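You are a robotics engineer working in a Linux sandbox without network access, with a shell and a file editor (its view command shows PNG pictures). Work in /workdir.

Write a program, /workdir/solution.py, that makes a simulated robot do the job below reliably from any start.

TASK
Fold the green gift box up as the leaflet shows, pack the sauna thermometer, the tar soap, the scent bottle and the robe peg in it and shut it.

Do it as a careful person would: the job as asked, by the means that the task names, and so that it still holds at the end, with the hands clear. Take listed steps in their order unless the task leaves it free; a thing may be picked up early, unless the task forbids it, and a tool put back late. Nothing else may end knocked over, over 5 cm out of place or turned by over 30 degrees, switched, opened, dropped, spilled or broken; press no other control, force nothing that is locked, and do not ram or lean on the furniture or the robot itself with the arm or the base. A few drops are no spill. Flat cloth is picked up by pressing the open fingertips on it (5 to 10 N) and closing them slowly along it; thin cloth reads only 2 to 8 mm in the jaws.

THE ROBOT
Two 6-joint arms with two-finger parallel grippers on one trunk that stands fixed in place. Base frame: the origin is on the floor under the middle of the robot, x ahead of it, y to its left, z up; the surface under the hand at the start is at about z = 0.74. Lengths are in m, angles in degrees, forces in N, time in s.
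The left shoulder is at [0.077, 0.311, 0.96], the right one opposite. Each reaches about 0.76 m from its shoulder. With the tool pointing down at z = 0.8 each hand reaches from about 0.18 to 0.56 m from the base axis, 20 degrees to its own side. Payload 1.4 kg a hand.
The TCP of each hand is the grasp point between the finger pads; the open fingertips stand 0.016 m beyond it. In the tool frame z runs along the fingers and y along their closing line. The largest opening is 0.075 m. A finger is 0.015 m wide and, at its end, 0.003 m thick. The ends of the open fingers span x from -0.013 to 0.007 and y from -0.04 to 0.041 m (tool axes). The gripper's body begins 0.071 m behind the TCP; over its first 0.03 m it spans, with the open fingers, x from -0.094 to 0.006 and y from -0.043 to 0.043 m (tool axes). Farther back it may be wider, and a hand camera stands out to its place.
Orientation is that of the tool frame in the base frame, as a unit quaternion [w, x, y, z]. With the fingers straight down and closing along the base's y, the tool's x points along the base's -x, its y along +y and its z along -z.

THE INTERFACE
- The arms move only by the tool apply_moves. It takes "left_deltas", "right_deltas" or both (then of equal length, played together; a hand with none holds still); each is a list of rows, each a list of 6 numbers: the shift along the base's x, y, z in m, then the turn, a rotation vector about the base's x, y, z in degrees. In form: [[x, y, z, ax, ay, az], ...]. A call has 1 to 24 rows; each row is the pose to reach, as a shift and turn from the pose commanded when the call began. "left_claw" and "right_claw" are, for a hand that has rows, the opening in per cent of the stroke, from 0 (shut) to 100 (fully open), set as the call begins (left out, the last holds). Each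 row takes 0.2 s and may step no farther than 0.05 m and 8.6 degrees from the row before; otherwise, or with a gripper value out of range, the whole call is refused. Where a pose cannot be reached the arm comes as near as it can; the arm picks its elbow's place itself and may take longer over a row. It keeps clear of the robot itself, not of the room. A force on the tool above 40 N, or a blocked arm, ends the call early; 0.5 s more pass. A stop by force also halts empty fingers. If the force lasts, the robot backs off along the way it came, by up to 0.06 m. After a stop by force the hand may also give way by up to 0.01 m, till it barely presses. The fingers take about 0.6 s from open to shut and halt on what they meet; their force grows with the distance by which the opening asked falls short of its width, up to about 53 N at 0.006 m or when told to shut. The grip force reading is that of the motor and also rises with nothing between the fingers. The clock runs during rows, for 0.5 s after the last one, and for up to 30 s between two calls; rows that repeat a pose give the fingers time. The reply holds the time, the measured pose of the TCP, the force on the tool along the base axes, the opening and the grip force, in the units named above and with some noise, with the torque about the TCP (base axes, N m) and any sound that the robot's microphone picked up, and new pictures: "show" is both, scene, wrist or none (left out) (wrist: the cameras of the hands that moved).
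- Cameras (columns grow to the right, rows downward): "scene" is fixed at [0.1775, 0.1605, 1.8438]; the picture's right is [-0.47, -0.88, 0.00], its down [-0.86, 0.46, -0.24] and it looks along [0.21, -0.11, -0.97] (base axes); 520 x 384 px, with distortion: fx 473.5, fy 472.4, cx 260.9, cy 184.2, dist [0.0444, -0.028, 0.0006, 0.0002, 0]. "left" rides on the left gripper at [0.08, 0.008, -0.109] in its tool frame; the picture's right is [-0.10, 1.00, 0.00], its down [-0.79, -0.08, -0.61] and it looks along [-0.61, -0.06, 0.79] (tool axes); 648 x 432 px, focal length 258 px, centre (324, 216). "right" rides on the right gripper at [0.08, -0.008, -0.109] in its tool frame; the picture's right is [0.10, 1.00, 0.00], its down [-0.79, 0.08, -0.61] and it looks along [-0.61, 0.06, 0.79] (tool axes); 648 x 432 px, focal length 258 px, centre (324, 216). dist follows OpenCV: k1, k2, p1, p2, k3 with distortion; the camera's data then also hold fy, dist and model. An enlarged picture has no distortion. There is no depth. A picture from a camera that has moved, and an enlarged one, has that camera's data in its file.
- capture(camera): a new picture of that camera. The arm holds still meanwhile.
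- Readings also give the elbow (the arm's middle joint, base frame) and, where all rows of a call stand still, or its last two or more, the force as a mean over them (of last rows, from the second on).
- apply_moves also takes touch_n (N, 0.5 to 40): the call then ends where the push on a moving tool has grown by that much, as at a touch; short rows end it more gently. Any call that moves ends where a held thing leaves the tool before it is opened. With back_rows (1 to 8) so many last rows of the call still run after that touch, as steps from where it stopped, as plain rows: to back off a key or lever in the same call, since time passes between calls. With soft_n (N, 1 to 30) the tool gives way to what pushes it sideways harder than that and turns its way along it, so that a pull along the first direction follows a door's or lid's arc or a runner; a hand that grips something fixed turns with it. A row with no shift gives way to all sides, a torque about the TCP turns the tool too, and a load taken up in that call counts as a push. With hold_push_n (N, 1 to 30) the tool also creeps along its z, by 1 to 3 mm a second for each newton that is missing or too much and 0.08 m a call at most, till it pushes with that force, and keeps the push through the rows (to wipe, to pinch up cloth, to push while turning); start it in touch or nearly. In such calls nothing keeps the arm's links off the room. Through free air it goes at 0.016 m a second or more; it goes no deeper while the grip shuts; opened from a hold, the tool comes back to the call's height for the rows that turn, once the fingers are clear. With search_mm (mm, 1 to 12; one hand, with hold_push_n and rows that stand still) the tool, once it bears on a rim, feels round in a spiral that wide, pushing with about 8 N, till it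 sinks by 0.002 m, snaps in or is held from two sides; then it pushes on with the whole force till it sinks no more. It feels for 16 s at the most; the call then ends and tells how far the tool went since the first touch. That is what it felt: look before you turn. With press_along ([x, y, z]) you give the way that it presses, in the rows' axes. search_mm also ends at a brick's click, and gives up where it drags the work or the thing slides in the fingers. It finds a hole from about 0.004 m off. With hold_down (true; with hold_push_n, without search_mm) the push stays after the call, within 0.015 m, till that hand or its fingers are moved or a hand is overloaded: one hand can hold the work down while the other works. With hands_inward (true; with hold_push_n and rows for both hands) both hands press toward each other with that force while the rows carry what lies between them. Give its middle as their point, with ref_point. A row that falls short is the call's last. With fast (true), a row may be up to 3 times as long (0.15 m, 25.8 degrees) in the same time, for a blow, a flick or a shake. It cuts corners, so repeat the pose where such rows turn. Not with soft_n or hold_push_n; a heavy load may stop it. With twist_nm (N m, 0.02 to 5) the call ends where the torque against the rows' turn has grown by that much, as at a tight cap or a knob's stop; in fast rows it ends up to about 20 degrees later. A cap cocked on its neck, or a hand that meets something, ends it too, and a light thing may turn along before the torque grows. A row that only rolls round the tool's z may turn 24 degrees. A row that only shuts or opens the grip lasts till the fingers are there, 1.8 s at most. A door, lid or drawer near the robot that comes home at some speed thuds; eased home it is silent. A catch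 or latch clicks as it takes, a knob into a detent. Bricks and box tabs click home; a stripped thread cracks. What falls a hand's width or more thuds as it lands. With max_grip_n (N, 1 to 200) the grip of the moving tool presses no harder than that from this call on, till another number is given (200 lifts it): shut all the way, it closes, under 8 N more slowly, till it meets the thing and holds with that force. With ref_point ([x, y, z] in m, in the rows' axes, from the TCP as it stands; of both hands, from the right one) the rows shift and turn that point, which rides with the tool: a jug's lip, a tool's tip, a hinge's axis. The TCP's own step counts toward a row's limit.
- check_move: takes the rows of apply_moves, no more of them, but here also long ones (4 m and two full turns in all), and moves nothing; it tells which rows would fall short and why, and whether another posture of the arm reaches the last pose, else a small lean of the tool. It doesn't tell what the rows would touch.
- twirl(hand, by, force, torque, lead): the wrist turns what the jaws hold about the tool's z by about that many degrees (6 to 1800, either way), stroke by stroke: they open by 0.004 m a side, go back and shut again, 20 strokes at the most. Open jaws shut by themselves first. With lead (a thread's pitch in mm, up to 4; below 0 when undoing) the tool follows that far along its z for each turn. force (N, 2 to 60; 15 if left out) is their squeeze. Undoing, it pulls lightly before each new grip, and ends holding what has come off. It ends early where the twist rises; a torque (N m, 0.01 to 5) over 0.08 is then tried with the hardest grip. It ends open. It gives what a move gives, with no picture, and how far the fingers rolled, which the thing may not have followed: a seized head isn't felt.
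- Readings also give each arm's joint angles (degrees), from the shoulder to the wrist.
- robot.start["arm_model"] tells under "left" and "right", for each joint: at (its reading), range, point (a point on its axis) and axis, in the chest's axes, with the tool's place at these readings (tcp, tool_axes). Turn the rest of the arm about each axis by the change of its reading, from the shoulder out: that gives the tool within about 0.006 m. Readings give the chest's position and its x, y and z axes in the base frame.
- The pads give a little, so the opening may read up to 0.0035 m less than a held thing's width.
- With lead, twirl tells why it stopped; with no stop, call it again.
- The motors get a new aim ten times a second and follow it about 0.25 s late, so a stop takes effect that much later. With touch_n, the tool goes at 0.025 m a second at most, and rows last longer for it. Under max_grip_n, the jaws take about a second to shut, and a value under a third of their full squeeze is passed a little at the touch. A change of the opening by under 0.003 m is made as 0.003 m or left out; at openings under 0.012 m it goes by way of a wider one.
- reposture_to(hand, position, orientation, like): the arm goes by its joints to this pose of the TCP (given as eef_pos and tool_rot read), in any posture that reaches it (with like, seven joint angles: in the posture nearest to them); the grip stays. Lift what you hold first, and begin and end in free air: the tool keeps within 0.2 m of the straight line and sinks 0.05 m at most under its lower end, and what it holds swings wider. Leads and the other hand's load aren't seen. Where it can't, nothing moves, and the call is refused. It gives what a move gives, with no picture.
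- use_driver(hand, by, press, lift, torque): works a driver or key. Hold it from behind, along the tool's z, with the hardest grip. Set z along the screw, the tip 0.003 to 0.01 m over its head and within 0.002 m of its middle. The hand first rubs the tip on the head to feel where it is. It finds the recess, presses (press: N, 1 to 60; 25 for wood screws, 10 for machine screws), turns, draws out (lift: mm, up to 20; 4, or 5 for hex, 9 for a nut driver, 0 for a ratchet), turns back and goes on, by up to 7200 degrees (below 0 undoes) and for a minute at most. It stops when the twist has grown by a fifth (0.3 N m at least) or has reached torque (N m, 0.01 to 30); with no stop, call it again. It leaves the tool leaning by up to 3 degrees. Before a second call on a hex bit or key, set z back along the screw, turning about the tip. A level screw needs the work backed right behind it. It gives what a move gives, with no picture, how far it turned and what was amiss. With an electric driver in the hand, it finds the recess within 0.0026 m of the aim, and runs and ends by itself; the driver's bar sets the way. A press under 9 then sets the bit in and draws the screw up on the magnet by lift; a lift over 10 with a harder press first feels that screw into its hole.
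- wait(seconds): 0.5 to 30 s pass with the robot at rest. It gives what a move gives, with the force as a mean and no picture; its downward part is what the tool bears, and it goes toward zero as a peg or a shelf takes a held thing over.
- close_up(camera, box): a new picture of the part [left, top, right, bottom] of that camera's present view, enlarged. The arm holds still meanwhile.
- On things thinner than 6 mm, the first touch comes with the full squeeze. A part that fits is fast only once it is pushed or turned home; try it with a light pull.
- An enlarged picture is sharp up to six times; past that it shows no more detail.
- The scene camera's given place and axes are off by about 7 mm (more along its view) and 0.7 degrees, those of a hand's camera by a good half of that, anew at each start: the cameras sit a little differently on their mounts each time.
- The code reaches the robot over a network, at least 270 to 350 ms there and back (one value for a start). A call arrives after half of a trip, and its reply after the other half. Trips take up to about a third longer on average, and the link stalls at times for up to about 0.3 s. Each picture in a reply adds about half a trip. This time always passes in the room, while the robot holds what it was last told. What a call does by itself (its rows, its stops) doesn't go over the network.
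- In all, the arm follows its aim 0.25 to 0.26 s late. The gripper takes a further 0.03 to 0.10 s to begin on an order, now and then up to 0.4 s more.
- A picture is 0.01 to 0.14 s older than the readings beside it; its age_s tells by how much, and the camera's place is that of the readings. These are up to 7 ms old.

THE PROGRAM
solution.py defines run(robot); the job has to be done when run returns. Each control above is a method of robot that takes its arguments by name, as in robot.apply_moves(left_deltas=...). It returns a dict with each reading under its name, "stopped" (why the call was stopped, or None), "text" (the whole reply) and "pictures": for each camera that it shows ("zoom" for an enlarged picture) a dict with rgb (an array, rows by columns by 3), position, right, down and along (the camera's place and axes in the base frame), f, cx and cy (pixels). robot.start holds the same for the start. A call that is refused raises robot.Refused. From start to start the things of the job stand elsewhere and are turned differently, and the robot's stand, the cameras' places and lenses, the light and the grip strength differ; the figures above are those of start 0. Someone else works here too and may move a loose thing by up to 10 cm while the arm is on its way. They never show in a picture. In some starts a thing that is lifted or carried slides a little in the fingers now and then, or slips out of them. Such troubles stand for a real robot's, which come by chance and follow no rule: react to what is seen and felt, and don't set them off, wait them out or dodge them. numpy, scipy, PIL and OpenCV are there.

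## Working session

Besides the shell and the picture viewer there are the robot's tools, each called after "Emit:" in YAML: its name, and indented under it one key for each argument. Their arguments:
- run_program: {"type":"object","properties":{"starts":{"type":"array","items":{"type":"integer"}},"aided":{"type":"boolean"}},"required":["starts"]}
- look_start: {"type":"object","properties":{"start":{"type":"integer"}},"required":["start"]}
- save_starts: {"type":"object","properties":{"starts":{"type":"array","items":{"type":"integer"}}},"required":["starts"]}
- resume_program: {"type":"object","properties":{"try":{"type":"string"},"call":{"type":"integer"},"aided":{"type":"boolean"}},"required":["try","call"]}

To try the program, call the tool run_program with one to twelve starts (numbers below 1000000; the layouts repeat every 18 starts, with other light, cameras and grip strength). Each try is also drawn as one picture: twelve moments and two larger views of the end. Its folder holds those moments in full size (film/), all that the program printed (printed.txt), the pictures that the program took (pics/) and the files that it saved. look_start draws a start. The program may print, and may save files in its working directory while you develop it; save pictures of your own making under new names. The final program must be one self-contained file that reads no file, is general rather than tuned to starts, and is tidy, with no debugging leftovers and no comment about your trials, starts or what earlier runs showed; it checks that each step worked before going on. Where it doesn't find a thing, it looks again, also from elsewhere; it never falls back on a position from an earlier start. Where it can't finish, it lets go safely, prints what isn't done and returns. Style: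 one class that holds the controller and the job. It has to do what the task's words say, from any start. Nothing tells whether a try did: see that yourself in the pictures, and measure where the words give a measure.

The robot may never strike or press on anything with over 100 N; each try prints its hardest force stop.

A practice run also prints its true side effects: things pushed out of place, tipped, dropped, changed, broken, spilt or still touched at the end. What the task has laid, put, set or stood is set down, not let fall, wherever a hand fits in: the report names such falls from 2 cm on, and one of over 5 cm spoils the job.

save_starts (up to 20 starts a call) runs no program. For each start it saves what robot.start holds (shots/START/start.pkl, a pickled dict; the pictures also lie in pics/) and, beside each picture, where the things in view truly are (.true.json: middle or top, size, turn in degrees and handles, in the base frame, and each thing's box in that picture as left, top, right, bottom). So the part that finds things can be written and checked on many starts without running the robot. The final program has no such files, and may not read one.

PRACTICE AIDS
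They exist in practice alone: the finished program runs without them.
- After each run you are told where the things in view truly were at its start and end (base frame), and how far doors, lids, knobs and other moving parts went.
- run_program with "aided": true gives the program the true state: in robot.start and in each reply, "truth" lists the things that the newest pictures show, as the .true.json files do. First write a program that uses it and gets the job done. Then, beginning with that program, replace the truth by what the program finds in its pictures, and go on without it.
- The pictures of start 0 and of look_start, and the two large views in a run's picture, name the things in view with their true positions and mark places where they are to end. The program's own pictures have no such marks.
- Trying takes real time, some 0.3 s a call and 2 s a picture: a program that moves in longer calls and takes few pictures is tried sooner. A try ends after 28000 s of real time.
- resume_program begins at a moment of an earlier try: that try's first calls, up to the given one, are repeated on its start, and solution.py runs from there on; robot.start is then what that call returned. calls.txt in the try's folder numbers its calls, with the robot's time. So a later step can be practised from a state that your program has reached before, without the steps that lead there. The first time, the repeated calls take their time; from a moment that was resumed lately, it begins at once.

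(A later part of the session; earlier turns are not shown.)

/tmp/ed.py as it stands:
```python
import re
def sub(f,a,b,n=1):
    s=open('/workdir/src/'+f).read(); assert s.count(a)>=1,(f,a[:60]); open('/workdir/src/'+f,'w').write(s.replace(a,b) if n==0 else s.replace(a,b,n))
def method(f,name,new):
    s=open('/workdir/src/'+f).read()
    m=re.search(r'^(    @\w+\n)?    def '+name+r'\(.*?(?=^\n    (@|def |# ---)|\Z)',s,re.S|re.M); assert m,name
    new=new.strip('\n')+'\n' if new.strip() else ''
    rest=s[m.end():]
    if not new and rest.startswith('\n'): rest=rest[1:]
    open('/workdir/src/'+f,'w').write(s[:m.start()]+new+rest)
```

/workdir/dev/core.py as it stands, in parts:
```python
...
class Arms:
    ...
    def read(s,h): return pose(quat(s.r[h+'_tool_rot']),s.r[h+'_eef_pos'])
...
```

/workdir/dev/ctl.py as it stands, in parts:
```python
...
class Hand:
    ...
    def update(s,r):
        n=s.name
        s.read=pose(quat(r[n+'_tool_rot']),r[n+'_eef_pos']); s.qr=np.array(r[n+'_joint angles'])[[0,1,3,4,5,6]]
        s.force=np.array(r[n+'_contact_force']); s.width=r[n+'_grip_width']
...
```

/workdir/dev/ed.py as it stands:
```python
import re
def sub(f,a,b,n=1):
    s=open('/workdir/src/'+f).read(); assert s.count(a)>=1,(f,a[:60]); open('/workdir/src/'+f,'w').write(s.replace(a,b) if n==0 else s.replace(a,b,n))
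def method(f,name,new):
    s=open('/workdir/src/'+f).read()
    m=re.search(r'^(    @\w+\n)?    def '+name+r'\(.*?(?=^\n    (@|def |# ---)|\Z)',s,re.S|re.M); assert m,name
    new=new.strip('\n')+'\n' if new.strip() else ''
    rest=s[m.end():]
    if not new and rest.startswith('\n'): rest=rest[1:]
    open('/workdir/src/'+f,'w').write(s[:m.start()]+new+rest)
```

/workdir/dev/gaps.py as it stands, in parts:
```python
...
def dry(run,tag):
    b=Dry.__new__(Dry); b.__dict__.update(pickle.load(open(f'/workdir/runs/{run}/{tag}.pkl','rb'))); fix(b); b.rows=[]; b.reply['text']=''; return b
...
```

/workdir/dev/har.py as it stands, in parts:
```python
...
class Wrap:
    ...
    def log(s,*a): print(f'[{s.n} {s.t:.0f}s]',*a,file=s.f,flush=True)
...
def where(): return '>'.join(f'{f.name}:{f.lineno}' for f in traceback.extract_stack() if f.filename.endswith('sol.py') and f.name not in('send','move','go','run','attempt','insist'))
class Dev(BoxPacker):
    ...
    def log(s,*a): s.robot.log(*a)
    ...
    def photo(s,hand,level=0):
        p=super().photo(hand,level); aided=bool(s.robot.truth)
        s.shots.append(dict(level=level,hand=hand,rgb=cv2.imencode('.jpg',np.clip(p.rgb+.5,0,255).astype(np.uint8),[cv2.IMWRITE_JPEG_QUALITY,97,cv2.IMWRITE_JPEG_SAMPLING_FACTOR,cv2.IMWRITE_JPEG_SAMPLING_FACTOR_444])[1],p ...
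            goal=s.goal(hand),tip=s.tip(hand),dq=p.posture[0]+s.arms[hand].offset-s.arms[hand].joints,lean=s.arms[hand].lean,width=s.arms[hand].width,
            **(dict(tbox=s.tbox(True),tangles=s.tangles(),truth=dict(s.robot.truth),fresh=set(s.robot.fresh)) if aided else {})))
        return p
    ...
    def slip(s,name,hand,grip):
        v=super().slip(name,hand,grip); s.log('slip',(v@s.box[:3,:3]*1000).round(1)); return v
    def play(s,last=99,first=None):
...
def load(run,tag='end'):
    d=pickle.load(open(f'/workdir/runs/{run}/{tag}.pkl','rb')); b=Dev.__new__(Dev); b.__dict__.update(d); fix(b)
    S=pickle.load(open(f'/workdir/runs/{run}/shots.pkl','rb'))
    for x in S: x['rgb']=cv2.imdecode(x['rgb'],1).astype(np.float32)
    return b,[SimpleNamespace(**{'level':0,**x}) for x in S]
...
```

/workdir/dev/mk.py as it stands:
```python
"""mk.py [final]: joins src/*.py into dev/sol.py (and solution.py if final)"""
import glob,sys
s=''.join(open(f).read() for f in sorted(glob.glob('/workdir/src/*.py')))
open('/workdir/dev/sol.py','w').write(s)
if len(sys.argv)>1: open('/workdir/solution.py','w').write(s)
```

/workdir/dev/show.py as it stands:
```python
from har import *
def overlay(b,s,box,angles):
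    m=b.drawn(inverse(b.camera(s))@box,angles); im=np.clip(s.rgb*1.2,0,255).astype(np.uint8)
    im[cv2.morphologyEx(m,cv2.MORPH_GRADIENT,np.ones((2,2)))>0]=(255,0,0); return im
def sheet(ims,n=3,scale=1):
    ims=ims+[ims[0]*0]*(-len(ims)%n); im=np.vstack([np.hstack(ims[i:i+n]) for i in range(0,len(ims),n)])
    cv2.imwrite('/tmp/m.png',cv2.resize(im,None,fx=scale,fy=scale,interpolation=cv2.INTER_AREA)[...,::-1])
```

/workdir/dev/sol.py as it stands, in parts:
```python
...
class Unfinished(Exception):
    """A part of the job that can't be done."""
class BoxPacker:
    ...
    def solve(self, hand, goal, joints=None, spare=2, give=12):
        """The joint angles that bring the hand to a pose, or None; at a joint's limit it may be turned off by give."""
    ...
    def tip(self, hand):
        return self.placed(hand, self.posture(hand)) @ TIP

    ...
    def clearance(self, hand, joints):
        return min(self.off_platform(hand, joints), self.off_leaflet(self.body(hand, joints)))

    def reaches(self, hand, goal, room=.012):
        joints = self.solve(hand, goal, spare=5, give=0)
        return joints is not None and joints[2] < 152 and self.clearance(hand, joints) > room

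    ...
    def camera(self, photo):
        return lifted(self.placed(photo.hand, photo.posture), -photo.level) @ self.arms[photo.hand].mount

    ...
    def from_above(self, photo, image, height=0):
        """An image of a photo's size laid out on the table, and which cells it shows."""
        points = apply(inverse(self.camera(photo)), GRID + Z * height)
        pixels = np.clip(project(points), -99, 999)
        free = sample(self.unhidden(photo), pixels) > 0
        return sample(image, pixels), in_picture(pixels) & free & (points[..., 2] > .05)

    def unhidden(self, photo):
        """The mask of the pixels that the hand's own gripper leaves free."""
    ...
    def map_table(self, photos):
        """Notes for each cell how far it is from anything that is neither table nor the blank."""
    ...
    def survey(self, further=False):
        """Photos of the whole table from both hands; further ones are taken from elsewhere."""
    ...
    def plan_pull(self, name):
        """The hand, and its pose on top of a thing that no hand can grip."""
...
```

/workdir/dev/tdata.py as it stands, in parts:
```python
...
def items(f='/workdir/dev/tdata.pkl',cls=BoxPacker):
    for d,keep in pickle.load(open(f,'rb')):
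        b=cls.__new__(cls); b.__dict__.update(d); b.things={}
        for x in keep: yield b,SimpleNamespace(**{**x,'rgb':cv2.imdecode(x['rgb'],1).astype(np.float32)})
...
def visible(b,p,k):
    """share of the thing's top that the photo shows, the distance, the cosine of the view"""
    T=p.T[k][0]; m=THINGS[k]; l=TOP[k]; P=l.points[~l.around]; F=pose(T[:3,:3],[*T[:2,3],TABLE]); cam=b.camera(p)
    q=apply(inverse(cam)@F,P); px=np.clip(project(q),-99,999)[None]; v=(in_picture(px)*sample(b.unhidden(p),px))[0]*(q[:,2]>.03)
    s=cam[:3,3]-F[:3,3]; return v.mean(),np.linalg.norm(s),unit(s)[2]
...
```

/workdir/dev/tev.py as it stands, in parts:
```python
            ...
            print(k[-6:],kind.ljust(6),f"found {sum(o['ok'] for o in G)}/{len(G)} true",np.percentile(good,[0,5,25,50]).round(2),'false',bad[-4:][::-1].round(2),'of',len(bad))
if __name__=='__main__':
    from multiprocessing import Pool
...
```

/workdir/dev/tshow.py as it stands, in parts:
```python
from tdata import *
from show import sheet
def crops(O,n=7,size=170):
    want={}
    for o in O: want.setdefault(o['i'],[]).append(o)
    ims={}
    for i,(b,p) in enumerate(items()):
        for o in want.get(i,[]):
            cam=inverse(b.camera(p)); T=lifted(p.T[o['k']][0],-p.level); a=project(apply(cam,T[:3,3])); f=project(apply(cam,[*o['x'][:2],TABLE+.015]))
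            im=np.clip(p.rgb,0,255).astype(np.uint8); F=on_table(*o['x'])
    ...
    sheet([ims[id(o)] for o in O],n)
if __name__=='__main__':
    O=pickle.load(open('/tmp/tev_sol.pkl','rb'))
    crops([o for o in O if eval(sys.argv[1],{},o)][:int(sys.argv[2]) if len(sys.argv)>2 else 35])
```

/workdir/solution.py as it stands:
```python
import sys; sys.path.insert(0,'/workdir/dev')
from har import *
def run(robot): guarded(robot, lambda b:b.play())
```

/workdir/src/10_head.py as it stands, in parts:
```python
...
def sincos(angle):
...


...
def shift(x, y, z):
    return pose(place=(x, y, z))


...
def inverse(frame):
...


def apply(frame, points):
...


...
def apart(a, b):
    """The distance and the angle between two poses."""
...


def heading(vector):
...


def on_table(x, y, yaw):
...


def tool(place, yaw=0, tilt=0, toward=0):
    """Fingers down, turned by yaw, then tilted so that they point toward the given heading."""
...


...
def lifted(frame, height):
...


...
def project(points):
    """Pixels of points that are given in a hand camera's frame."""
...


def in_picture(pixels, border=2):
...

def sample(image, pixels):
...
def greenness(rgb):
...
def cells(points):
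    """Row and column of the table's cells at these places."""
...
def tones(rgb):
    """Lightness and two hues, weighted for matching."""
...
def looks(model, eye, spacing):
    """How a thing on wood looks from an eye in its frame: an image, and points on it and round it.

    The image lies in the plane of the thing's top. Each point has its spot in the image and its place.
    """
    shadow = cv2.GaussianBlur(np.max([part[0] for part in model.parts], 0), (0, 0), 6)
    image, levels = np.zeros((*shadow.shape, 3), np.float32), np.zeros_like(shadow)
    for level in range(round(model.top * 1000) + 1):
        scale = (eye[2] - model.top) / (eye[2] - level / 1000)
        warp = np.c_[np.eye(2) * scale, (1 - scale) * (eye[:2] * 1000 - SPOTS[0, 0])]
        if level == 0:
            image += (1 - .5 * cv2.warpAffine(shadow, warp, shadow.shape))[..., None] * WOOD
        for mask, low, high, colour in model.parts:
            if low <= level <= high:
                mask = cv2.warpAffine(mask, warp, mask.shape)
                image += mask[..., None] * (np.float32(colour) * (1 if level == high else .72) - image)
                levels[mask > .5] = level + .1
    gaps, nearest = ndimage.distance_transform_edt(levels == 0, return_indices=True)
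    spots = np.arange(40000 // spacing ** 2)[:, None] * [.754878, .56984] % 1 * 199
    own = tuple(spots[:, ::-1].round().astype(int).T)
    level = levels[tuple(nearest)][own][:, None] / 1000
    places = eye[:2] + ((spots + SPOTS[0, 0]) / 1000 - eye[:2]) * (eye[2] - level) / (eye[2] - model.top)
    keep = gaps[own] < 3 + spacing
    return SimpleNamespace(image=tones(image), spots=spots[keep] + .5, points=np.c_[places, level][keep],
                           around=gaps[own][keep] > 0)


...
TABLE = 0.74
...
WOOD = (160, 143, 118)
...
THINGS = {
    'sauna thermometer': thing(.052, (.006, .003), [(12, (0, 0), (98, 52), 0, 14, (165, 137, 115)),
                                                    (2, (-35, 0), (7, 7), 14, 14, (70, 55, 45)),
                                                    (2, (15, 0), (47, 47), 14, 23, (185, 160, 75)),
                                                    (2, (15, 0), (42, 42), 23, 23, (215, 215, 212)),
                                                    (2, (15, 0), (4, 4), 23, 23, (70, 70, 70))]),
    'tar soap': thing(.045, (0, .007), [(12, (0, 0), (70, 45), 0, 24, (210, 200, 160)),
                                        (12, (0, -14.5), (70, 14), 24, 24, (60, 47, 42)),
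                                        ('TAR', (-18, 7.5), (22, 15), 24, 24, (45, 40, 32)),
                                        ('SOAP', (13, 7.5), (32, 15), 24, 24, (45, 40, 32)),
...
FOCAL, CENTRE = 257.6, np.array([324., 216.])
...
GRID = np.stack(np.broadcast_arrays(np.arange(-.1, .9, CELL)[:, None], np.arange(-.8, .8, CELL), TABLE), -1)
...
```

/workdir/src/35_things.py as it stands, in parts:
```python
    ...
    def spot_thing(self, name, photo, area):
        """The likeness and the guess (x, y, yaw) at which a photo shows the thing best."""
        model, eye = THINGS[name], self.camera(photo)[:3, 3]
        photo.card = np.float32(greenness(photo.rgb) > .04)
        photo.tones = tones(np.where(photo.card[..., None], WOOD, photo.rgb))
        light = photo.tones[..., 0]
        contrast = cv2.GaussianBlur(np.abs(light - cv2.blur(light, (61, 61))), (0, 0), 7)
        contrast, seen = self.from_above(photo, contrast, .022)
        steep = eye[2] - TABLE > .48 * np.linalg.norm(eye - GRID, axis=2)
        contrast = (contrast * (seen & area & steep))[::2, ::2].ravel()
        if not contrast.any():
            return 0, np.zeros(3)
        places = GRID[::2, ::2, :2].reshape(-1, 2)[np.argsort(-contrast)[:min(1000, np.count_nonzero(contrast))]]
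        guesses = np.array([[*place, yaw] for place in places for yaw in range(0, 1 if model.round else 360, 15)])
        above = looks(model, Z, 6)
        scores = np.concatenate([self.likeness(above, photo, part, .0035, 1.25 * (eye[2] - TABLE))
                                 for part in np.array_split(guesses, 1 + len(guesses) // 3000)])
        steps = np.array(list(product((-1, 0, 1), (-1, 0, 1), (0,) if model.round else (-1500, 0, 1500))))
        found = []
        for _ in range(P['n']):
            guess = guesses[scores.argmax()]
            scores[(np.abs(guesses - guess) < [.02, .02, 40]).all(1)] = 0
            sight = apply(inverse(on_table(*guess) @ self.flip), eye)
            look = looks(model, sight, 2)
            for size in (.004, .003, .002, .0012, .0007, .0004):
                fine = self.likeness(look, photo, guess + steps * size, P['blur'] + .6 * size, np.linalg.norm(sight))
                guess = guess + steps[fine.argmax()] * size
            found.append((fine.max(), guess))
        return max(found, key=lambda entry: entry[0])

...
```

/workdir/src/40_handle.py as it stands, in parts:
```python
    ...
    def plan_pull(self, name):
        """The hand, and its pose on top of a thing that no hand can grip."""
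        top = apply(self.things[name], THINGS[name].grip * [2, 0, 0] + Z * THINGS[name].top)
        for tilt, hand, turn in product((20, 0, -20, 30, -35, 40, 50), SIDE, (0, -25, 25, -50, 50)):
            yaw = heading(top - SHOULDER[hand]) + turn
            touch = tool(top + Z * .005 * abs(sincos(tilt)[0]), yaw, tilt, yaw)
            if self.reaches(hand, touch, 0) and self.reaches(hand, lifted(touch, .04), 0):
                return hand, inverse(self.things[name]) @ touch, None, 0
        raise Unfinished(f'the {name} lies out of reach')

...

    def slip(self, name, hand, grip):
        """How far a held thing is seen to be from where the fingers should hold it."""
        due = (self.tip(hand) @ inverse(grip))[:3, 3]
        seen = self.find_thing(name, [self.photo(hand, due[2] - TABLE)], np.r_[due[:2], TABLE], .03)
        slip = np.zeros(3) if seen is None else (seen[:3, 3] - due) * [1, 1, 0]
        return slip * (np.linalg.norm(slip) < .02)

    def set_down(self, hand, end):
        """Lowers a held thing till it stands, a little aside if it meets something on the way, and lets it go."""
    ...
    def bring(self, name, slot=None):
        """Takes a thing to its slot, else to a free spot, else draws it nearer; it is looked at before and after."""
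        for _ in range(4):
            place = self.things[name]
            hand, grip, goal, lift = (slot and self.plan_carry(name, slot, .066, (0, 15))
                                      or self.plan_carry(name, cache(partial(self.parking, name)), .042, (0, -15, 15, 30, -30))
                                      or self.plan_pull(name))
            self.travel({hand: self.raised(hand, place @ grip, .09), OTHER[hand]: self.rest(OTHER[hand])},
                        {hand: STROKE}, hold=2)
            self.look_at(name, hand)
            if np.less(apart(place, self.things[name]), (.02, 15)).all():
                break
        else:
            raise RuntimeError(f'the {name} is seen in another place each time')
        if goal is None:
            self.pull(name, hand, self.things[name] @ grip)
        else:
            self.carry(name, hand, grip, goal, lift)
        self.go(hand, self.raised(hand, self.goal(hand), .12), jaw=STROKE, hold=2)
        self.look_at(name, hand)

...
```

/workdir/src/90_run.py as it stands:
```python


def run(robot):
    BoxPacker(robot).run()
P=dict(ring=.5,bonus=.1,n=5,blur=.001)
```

View /tmp/m.png

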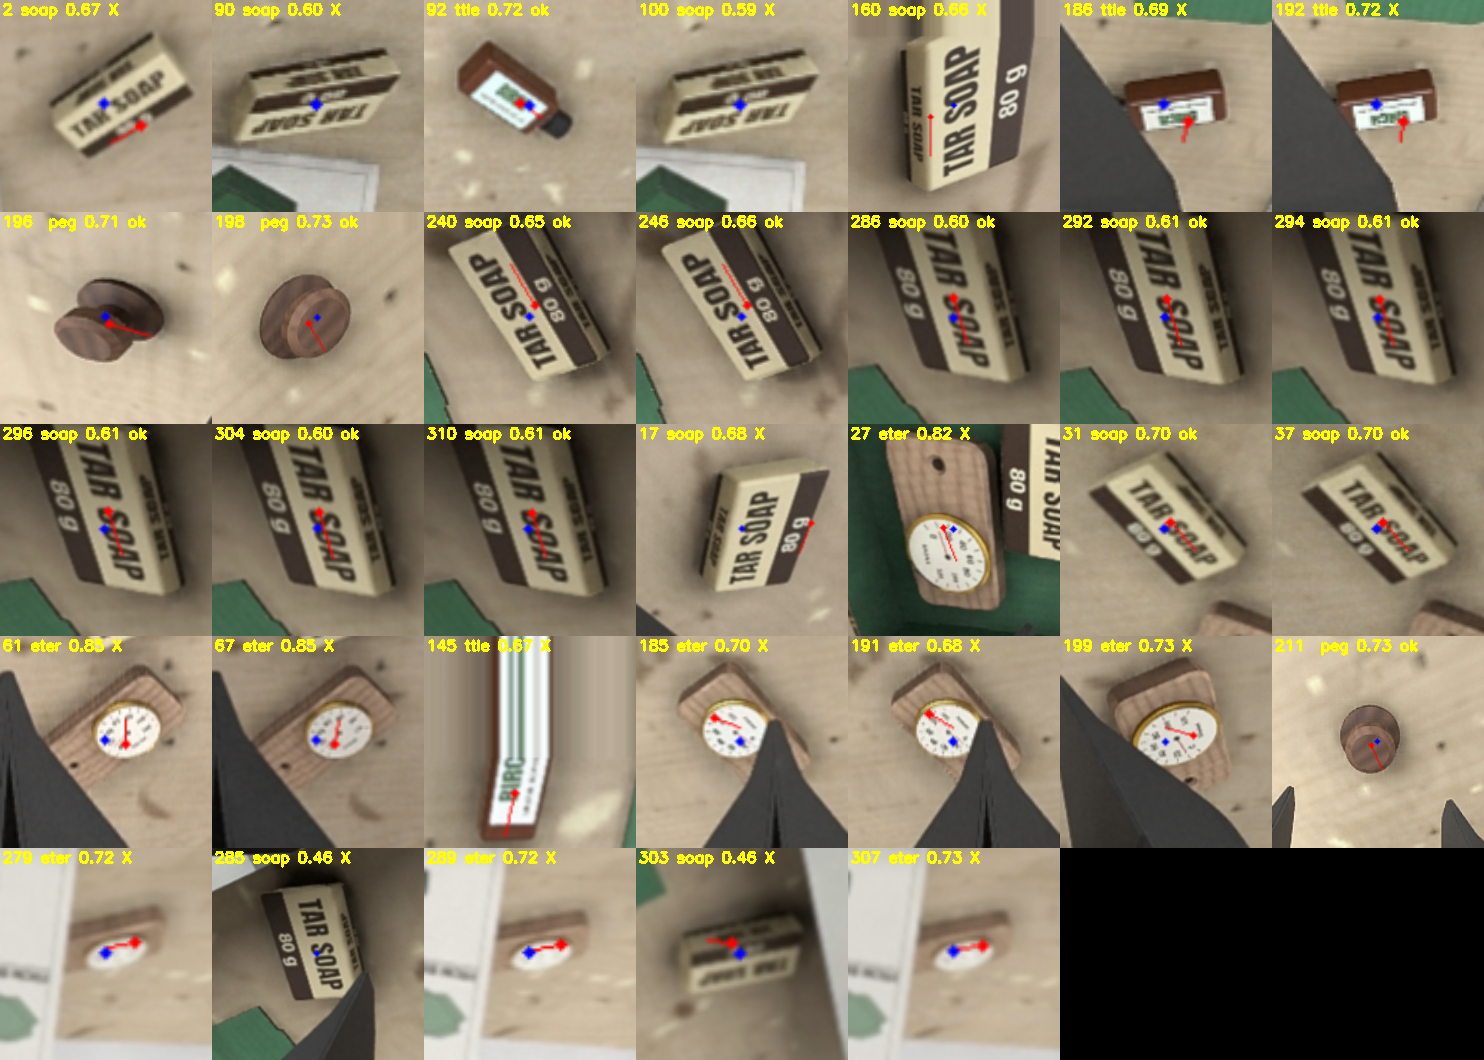

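```bash
cd /workdir; cat > /tmp/e.py <<'EOF'
from ed import *
sub('10_head.py',"""                                        (12, (0, -14.5), (70, 14), 24, 24, (60, 47, 42)),
""","""                                        (12, (0, 0), (66, 46), 0, 7, (75, 60, 52)),
                                        (12, (0, 0), (52, 46), 12, 19, (120, 110, 88)),
                                        (12, (0, -14.5), (70, 14), 24, 24, (60, 47, 42)),
""")
sub('35_things.py',"above = looks(model, Z, 6)","above = looks(model, Z, P['sp'])")
sub('35_things.py',"part, .0035, 1.25","part, P['cb'], 1.25")
sub('90_run.py',"blur=.001","blur=.001,sp=6,cb=.0035")
EOF
tools/py /tmp/e.py; python3 dev/mk.py; cat > dev/tsw.py <<'EOF'
import tev,sol,json
from tev import *
def ev(P,ks,part):
    sol.P.update(P); out=[]
    for i,(b,p) in enumerate(items()):
        if i%2!=part: continue
        for k in p.T:
            if k[-4:] not in ks: continue
            T,tilt,fresh=p.T[k]; v,d,c=visible(b,p,k); held=T[2,3]>.77
            if p.kind=='slip':
                if not held: continue
                T=lifted(T,-p.level); area=np.linalg.norm((GRID-T[:3,3])[...,:2],axis=2)<.03
            else:
                if (v<.2 or c<.45) and (i//2)%6: continue
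                area=b.room>0 if p.kind=='survey' else np.linalg.norm((GRID-T[:3,3])[...,:2],axis=2)<.14
                if p.kind=='look' and v<.2: area=np.linalg.norm((GRID-b.camera(p)[:3,3])[...,:2],axis=2)<.16
            t=time.time(); s,x=b.spot_thing(k,p,area); t=time.time()-t
            e=inverse(T)@on_table(*x); a=0 if THINGS[k].round else heading(e[:,0])
            out.append(dict(i=i,run=p.run,n=p.n,k=k,kind=p.kind,v=v,d=d,c=c,s=s,x=x,e=e[:2,3],a=a,t=t,ok=np.linalg.norm(e[:2,3])<.024 and abs(a)<12))
    return out
def rep(O):
    for k in THINGS:
        o=[]
        for kind in(('survey','look'),('slip',)):
            Q=[o for o in O if o['k']==k and o['kind'] in kind]; G=[o for o in Q if (o['v']>.75 or kind==('slip',)) and o['c']>.55]
            if not Q: continue
            good=np.array([o['s'] for o in G if o['ok']] or [0]); bad=np.sort([o['s'] for o in Q if np.linalg.norm(o['e'])>.03] or [0]); near=np.sort([o['s'] for o in Q if not o['ok'] and np.linalg.norm(o['e'])<=.03] or [0])
            o.append(f"{sum(o['ok'] for o in G)}/{len(G)} {np.percentile(good,[0,5,25,50]).round(2)} F{bad[-2:][::-1].round(2)} N{near[-2:][::-1].round(2)}")
        if o: print('  ',k[-4:],*o,round(np.mean([o['t'] for o in O]),2))
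if __name__=='__main__':
    from multiprocessing import Pool
    cv2.setNumThreads(1); base=dict(sol.P)
    with Pool(2) as Q:
        for a in sys.argv[2:]:
            P={**base,**eval(f'dict({a})')}; O=sum(Q.starmap(ev,[(P,sys.argv[1],i) for i in(0,1)]),[]); print(a); rep(O)
    pickle.dump(O,open('/tmp/tev_sol.pkl','wb'))
EOF
export OMP_NUM_THREADS=1 OPENBLAS_NUM_THREADS=1; time tools/py dev/tsw.py soap "" "ring=.15" "ring=.15,cb=.0025,sp=5" "ring=.15,bonus=0,blur=.0015,n=8"
```

```text
   soap 99/101 [0.72 0.77 0.85 0.88] F[0.6  0.57] N[0.68 0.64] 9/15 [0.69 0.7  0.78 0.8 ] F[0] N[0.55 0.53] 1.18
ring=.15
   soap 99/101 [0.75 0.79 0.87 0.9 ] F[0.6 0.6] N[0.68 0.58] 9/15 [0.7  0.71 0.79 0.8 ] F[0] N[0.56 0.55] 1.14
ring=.15,cb=.0025,sp=5
   soap 101/101 [0.75 0.79 0.87 0.9 ] F[0.6 0.6] N[0.58 0.47] 11/15 [0.62 0.65 0.71 0.8 ] F[0] N[0.55 0.55] 1.19
ring=.15,bonus=0,blur=.0015,n=8
   soap 100/101 [0.75 0.79 0.87 0.89] F[0.65 0.63] N[0.6] 13/15 [0.55 0.59 0.66 0.79] F[0] N[0.49 0.48] 1.29
real	6m29.554s
user	11m9.430s
sys	0m24.223s
```

```bash
cd /workdir; export OMP_NUM_THREADS=1 OPENBLAS_NUM_THREADS=1; time tools/py dev/tsw.py "eter,ttle, peg" "ring=.15,cb=.0025,sp=5"  "ring=.4,cb=.0025,sp=5"
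```

```text
ring=.15,cb=.0025,sp=5
   eter 95/95 [0.81 0.82 0.86 0.88] F[0.59 0.59] N[0.85 0.85] 10/13 [0.62 0.63 0.67 0.71] F[0] N[0.82 0.68] 0.91
   ttle 68/68 [0.72 0.8  0.87 0.9 ] F[0.85 0.6 ] N[0.82 0.74] 15/15 [0.77 0.78 0.79 0.81] F[0] N[0] 0.91
    peg 74/74 [0.54 0.58 0.63 0.69] F[0.46 0.45] N[0] 6/11 [0.24 0.24 0.25 0.28] F[0.41 0.31] N[0.39 0.37] 0.91
ring=.4,cb=.0025,sp=5
   eter 95/95 [0.8  0.82 0.85 0.88] F[0.59 0.58] N[0.85 0.85] 10/13 [0.61 0.61 0.65 0.69] F[0] N[0.79 0.66] 0.89
   ttle 68/68 [0.72 0.8  0.87 0.9 ] F[0.85 0.59] N[0.73 0.72] 15/15 [0.77 0.77 0.79 0.8 ] F[0] N[0] 0.89
    peg 74/74 [0.69 0.72 0.77 0.79] F[0.52 0.5 ] N[0] 11/11 [0.4  0.41 0.43 0.48] F[0] N[0] 0.89
real	6m13.372s
user	11m19.395s
sys	0m25.069s
```

```bash
cd /workdir; python3 - <<'EOF'
import pickle
for o in pickle.load(open('/tmp/tev_sol.pkl','rb')):
    if o['k']=='scent bottle' and not o['ok'] and o['s']>.7: print(o['i'],o['run'],o['n'],o['kind'],round(o['v'],2),round(o['s'],2),o['e'].round(3),round(o['a']))
EOF
cat > src/35_things.py <<'EOF'

    # ------------------------------------------------------------------ seeing the things

    @staticmethod
    def toned(photo):
        """Where a photo shows green card, and its tones with wood in place of the card."""
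        if not hasattr(photo, 'card'):
            photo.card = np.float32(greenness(photo.rgb) > .04)
            photo.tones = tones(np.where(photo.card[..., None], WOOD, photo.rgb))
        return photo.card, photo.tones

    def likeness(self, look, photo, guesses, blur, distance):
        """How well a photo shows a thing's looks at each guess (x, y, yaw), with details under blur left out."""
        (card, image), grain = self.toned(photo), distance / FOCAL
        image = cv2.GaussianBlur(image, (0, 0), blur / grain)
        known = sample(cv2.GaussianBlur(look.image, (0, 0), 1000 * np.hypot(blur, .8 * grain)), look.spots)
        sin, cos = sincos(guesses[:, 2])
        turns = np.array([[cos, sin], [-sin, cos]]).transpose(2, 0, 1) * np.diag(self.flip)[:2, None]
        points = look.points[:, :2] @ turns + guesses[:, None, :2]
        points = np.dstack([points, np.broadcast_to(TABLE + look.points[:, 2], points.shape[:2])])
        pixels = np.clip(project(apply(inverse(self.camera(photo)), points)), -99, 999)
        seen, card = np.float32(in_picture(pixels) * sample(self.unhidden(photo), pixels)), sample(card, pixels)
        weights = (seen * look.weights)[..., None]
        weights /= weights.sum(1, keepdims=True) + 1e-6
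        found, known = ((part - (part * weights).sum(1, keepdims=True)) * np.sqrt(weights)
                        for part in (sample(image, pixels), known))
        match = 2 * (found * known).sum((1, 2)) / ((found ** 2 + known ** 2).sum((1, 2)) + .004)
        match += .1 * card[:, ~look.own].mean(1) - .7 * np.maximum(card[:, look.own].mean(1) - .1, 0)
        return match * np.minimum(.4 + .8 * seen[:, look.own].mean(1), 1)

    def refine(self, name, photo, guess):
        """The likeness and the guess (x, y, yaw) at which a photo shows the thing best, near a first guess."""
        steps = np.array(list(product((-1, 0, 1), (-1, 0, 1), (0,) if THINGS[name].round else (-1500, 0, 1500))))
        eye = apply(inverse(on_table(*guess) @ self.flip), self.camera(photo)[:3, 3])
        look = looks(THINGS[name], eye, 2)
        for size in (.004, .004, .003, .002, .0012, .0007, .0004):
            scores = self.likeness(look, photo, guess + steps * size, .001 + .6 * size, np.linalg.norm(eye))
            guess = guess + steps[scores.argmax()] * size
        return scores.max(), guess

    def spot_thing(self, name, photo, area):
        """The likeness and the guess (x, y, yaw) at which a photo shows the thing best, in an area of cells."""
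        model, eye, light = THINGS[name], self.camera(photo)[:3, 3], self.toned(photo)[1][..., 0]
        contrast = cv2.GaussianBlur(np.abs(light - cv2.blur(light, (61, 61))), (0, 0), 7)
        contrast, seen = self.from_above(photo, contrast, .022)
        steep = eye[2] - TABLE > .48 * np.linalg.norm(eye - GRID, axis=2)
        contrast = (contrast * (seen & area & steep))[::2, ::2].ravel()
        if not contrast.any():
            return 0, np.zeros(3)
        places = GRID[::2, ::2, :2].reshape(-1, 2)[np.argsort(-contrast)[:min(1000, np.count_nonzero(contrast))]]
        guesses = np.array([[*place, yaw] for place in places for yaw in range(0, 1 if model.round else 360, 15)])
        look = looks(model, Z, 5)
        scores = np.concatenate([self.likeness(look, photo, part, .0025, 1.25 * (eye[2] - TABLE))
                                 for part in np.array_split(guesses, 1 + len(guesses) // 2000)])
        found = []
        for _ in range(5):
            guess = guesses[scores.argmax()]
            scores[(np.abs(guesses - guess) < [.02, .02, 40]).all(1)] = -1
            found.append(self.refine(name, photo, guess))
        return max(found, key=lambda entry: entry[0])

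    def find_thing(self, name, photos, around=None):
        """The thing's pose on the table or around a place, or None."""
        area = self.room > 0 if around is None else np.linalg.norm(GRID - around, axis=2) < .14
        for other, place in self.things.items():
            if other != name and place is not None:
                area &= np.linalg.norm(GRID - place[:3, 3], axis=2) > .03
        scores, guesses = map(np.array, zip(*(self.spot_thing(name, photo, area) for photo in photos)))
        near = np.linalg.norm(guesses[:, None, :2] - guesses[:, :2], axis=2) < .03
        best = np.argmax(near @ np.maximum(scores - .66, 0) ** 2 + scores / 1000)
        self.last_score = scores[best]
        return on_table(*guesses[best]) if scores[best] > .68 else None

    def search(self, names, photos=None):
        """Notes where these things lie; those that one survey doesn't show are sought in others."""
        photos = photos or self.survey()
        for further in (True, False, None):
            self.things.update({name: self.find_thing(name, photos) for name in names})
            names = [name for name in names if self.things[name] is None]
            if not names or further is None:
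                break
            photos = self.survey(further)
            self.map_table(photos)
        if names:
            raise Unfinished(f'the {names[0]} is nowhere to be seen')
EOF
cat > /tmp/e.py <<'EOF'
from ed import *
sub('10_head.py',"""    keep = gaps[own] < 3 + spacing
    return SimpleNamespace(image=tones(image), spots=spots[keep] + .5, points=np.c_[places, level][keep],
                           around=gaps[own][keep] > 0)
""","""    keep = gaps[cell] < 3 + spacing
    own = gaps[cell][keep] == 0
    return SimpleNamespace(image=tones(image), spots=spots[keep] + .5, points=np.c_[places, level][keep],
                           own=own, weights=np.float32(np.where(own | model.round, 1, .2)))
""")
sub('10_head.py',"    own = tuple(spots[:, ::-1].round().astype(int).T)\n    level = levels[tuple(nearest)][own]","    cell = tuple(spots[:, ::-1].round().astype(int).T)\n    level = levels[tuple(nearest)][cell]")
sub('90_run.py',"P=dict(ring=.5,bonus=.1,n=5,blur=.001,sp=6,cb=.0035)\n","")
method('40_handle.py','slip','''
    def slip(self, name, hand, grip):
        """How far a held thing is seen to be from where the fingers should hold it."""
        due = self.tip(hand) @ inverse(grip)
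        score, seen = self.refine(name, self.photo(hand, due[2, 3] - TABLE), np.r_[due[:2, 3], heading(due[:, 0])])
        self.last_score = score
        return np.r_[seen[:2] - due[:2, 3], 0] * (score > .58)
''')
EOF
tools/py /tmp/e.py; python3 dev/mk.py; sed -i 's/l.points\[~l.around\]/l.points[l.own]/' dev/tdata.py; sed -i 's/sol.P.update(P); //; s/base=dict(sol.P)/base={}/' dev/tsw.py
python3 - <<'EOF'
s=open('/workdir/dev/tsw.py').read()
s=s.replace("s,x=b.spot_thing(k,p,area);","s,x=b.refine(k,p,np.r_[T[:2,3]+np.random.uniform(-.006,.006,2),heading(T[:,0])]) if p.kind=='slip' else b.spot_thing(k,p,area);")
open('/workdir/dev/tsw.py','w').write(s)
s=open('/workdir/dev/har.py').read()
s=s.replace("s.log('slip',(v@s.box[:3,:3]*1000).round(1))","s.log('slip',round(s.last_score,2),(v@s.box[:3,:3]*1000).round(1))")
open('/workdir/dev/har.py','w').write(s)
EOF
export OMP_NUM_THREADS=1 OPENBLAS_NUM_THREADS=1; time tools/py dev/tsw.py "eter,ttle, peg,soap" ""; tools/py dev/tshow.py "kind=='slip'" 49
```

```text
6 111_start182 11 survey 1.0 0.85 [-0.026 -0.018] -1
186 111_start189 3 survey 0.48 0.73 [-0.018  0.02 ] 88
192 111_start189 12 survey 0.45 0.72 [-0.014  0.02 ] 77

   eter 95/95 [0.81 0.82 0.86 0.88] F[0.6  0.59] N[0.85 0.85] 13/13 [0.38 0.52 0.66 0.71] F[0] N[0] 0.9
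   soap 100/101 [0.75 0.79 0.87 0.89] F[0.6  0.59] N[0.68 0.58] 15/15 [0.62 0.65 0.7  0.75] F[0] N[0] 0.9
   ttle 68/68 [0.72 0.8  0.87 0.9 ] F[0.85 0.6 ] N[0.74 0.72] 15/15 [0.77 0.77 0.79 0.8 ] F[0] N[0] 0.9
    peg 74/74 [0.77 0.81 0.84 0.86] F[0.6  0.57] N[0] 11/11 [0.59 0.6  0.62 0.66] F[0] N[0] 0.9
real	4m14.422s
user	7m53.116s
sys	0m19.573s
```

View /tmp/m.png

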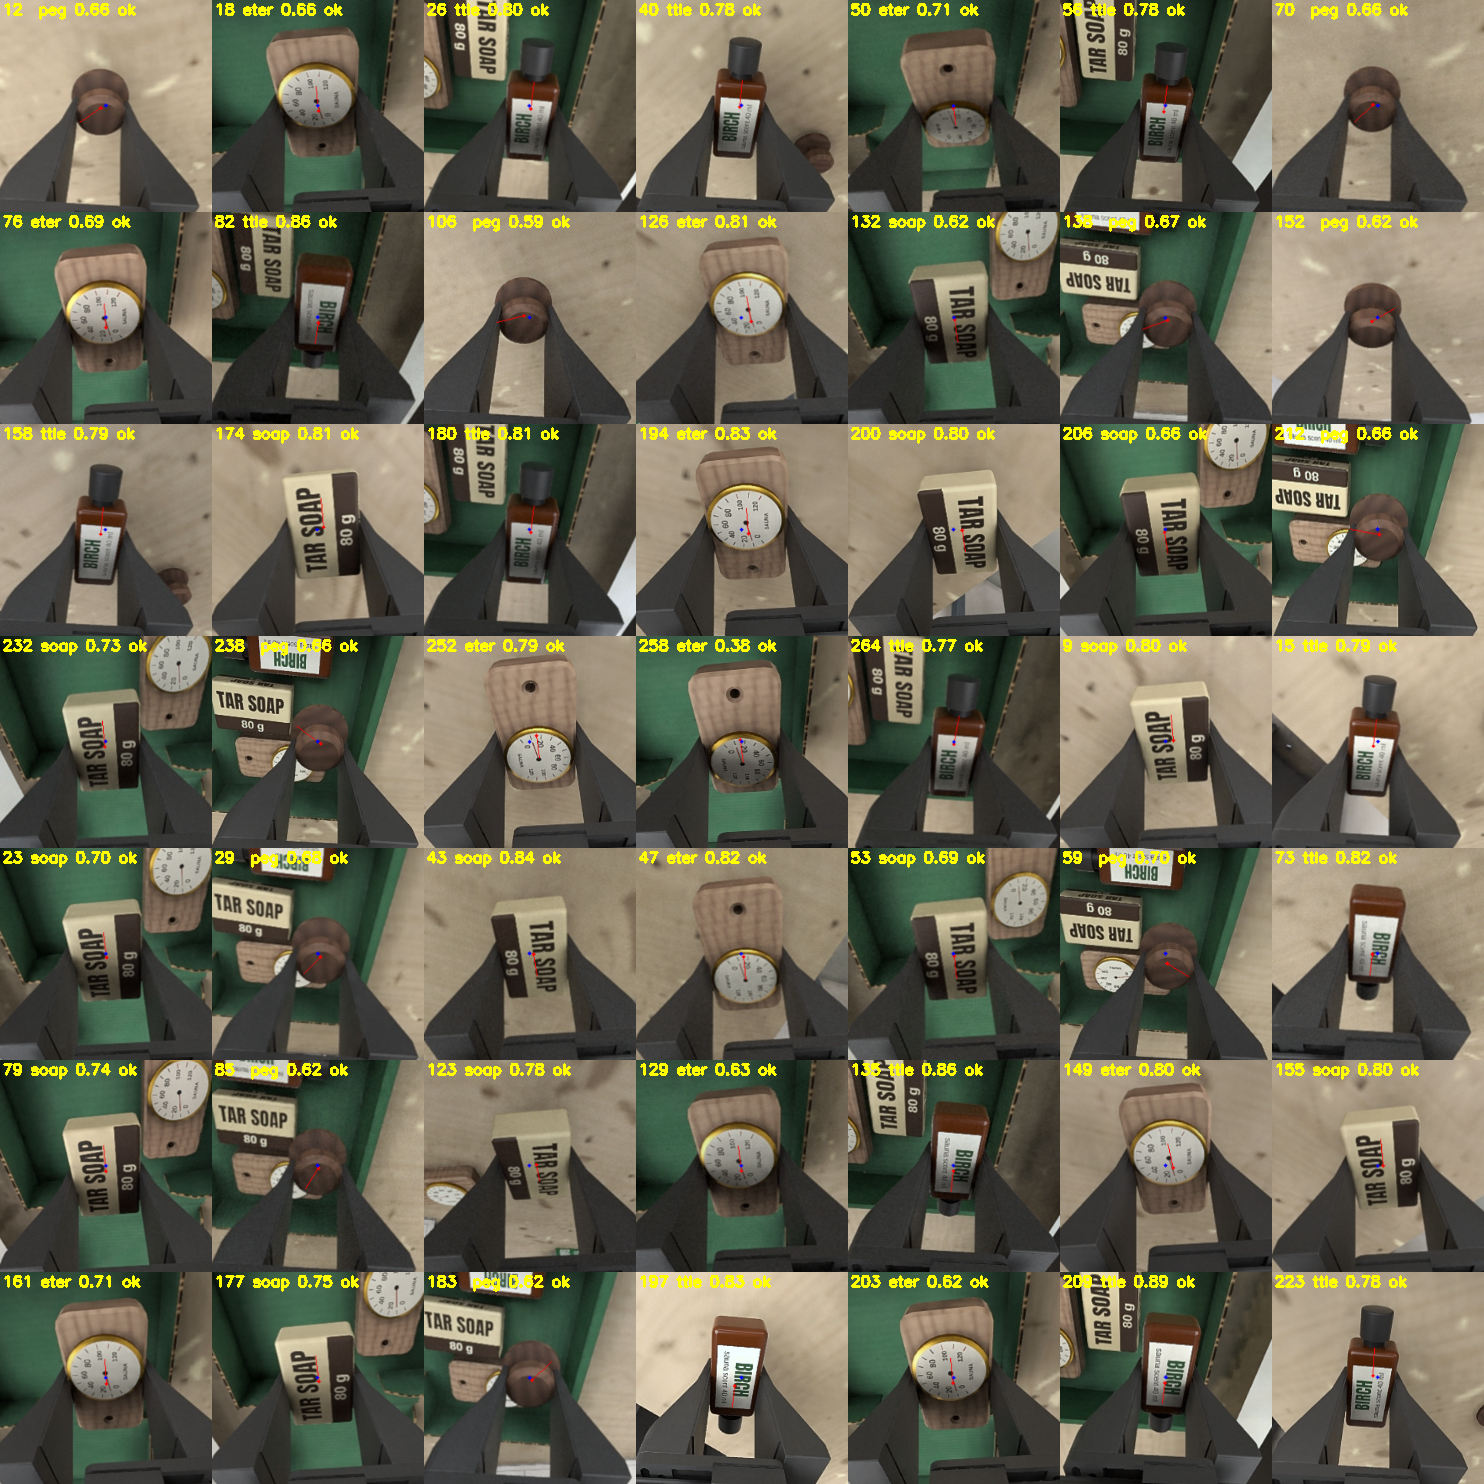

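```bash
cd /workdir
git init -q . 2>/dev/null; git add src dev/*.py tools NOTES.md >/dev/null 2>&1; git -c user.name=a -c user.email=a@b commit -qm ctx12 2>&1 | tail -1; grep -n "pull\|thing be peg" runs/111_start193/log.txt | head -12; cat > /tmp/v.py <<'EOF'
from gaps import *
from show import *
b=dry('111_start193','s14'); k='robe peg'; print(b.things[k][:3,3], np.linalg.norm(b.things[k][:3,3]-SHOULDER[R]))
h,t,_,_=b.plan_pull(k); T=b.things[k]@t; print(h,T[:3,3],T[:3,2],b.solve(h,T))
for tilt in (0,15,20,30,40,45,50,60):
    yaw=heading(b.things[k][:3,3]-SHOULDER[R])
    o=[]
    for turn in (0,-30,30,-60,60):
        G=b.things[k]@tool(THINGS[k].grip+Z*.007*sincos(tilt)[0],yaw+turn,tilt,yaw+turn); r=[]
        for up in (0,.042):
            q=b.solve(R,lifted(G,up),spare=5,give=0); r.append(None if q is None else (round(q[2]),round(b.clearance(R,q)*1000)))
        o.append(r)
    print(tilt,o)
print(b.leaflet[:3,3],heading(b.leaflet[:,1]))
EOF
tools/py /tmp/v.py
```

```text
bash: line 30: git: command not found
10:[64 147s] thing be peg 8 0.81 err -5,-6,-8 at 0.61,-0.39 tilt 0
295:[473 1117s] thing be peg 1 0.73 err -1,-5,-8 at 0.62,-0.39 tilt 0
296:[474 1120s] ~ pull30  b[1 0] r[0 1 2]w0
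297:[475 1125s] ~ pull31  b[1 0] r[0 0 0]w0
299:[477 1127s] thing be peg 1 0.80 err -11,-4,-8 at 0.61,-0.39 tilt 0
301:[482 1139s] thing be peg 1 0.73 err -3,-4,-8 at 0.62,-0.39 tilt 0
302:[483 1142s] ~ pull30  b[1 0] r[0 1 1]w0
303:[484 1147s] ~ pull31  b[1 0] r[-1 -1 0]w0
305:[486 1149s] thing be peg 1 0.80 err -10,-5,-8 at 0.61,-0.39 tilt 0
307:[491 1161s] thing be peg 1 0.72 err -2,-4,-8 at 0.62,-0.39 tilt 0
308:[492 1164s] ~ pull30  b[1 0] r[0 1 1]w0
309:[493 1169s] ~ pull31  b[1 0] r[0 1 1]w0
[ 0.6135 -0.3942  0.74  ] 0.5614587162027147
right [ 0.6135 -0.3942  0.7715] [ 0.3811  0.3237 -0.866 ] [-14.1252  64.8875  50.8568  45.7139  65.9806 -50.516 ]
0 [[None, None], [None, None], [None, None], [None, None], [None, None]]
15 [[None, None], [None, None], [None, None], [None, None], [None, None]]
20 [[(44, -6), (38, -3)], [(38, -7), None], [(38, -19), None], [None, None], [None, None]]
30 [[(71, -6), (68, -1)], [(65, -10), (62, -7)], [(65, -10), (61, 7)], [(41, -12), (35, -8)], [(41, 12), None]]
40 [[(88, -5), (86, 4)], [(81, -16), (79, -6)], [(81, 3), (79, 15)], [(54, -26), (51, -9)], [(54, 22), (51, 31)]]
45 [[(95, -4), (94, 6)], [(87, -18), (86, -4)], [(87, 7), (86, 16)], [(59, -28), (57, -10)], [(59, 25), (57, 32)]]
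50 [[(101, -1), (100, 9)], [(93, -20), (92, -6)], [(93, 12), (92, 17)], [(64, -28), (62, -13)], [(63, 27), (61, 33)]]
60 [[(110, -1), (111, 9)], [(102, -18), (102, -8)], [(102, 15), (102, 18)], [(70, -30), (70, -20)], [(70, 29), (69, 35)]]
[ 0.576 -0.128  0.74 ] 88.5
```

```bash
cd /workdir; mkdir -p bak; cp -r src bak/src_1712; cat > /tmp/e.py <<'EOF'
from ed import *
sub('40_handle.py',"""            if np.less(apart(place, self.things[name]), (.02, 15)).all():
                break
""","""            if (np.less(apart(place, self.things[name]), (.02, 15)).all()
                    and all(self.solve(hand, lifted(self.things[name] @ grip, up)) is not None for up in (0, lift))):
                break
""")
sub('40_handle.py',"(0, -15, 15, 30, -30))","(0, -15, 15, 30, -30, 40))")
sub('40_handle.py',"""            touch = tool(top + Z * .005 * abs(sincos(tilt)[0]), yaw, tilt, yaw)
            if self.reaches(hand, touch, 0) and self.reaches(hand, lifted(touch, .04), 0):
                return hand, inverse(self.things[name]) @ touch, None, 0
""","""            touch = tool(top, yaw, tilt, yaw) @ shift(-.007 * np.sign(tilt), 0, 0)
            if self.reaches(hand, touch, 0) and self.reaches(hand, lifted(touch, .04), 0):
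                return hand, inverse(self.things[name]) @ touch, None, .04
""")
EOF
tools/py /tmp/e.py; python3 dev/mk.py; ls shots/17/pics 2>/dev/null | head; cat > /tmp/v.py <<'EOF'
import cv2,numpy as np
ims=[cv2.resize(cv2.imread(f'/workdir/shots/17/pics/000_{k}.png'),(648,432)) for k in('scene','left')]
ims[0]=cv2.resize(cv2.imread('/workdir/shots/17/pics/000_scene.png'),(780,576),interpolation=cv2.INTER_CUBIC); ims[1]=cv2.resize(ims[1],(864,576))
cv2.imwrite('/tmp/m.png',np.hstack(ims))
EOF
tools/py /tmp/v.py
```

```text
000_left.json
000_left.png
000_left.true.json
000_right.json
000_right.png
000_right.true.json
000_scene.json
000_scene.png
000_scene.true.json
```

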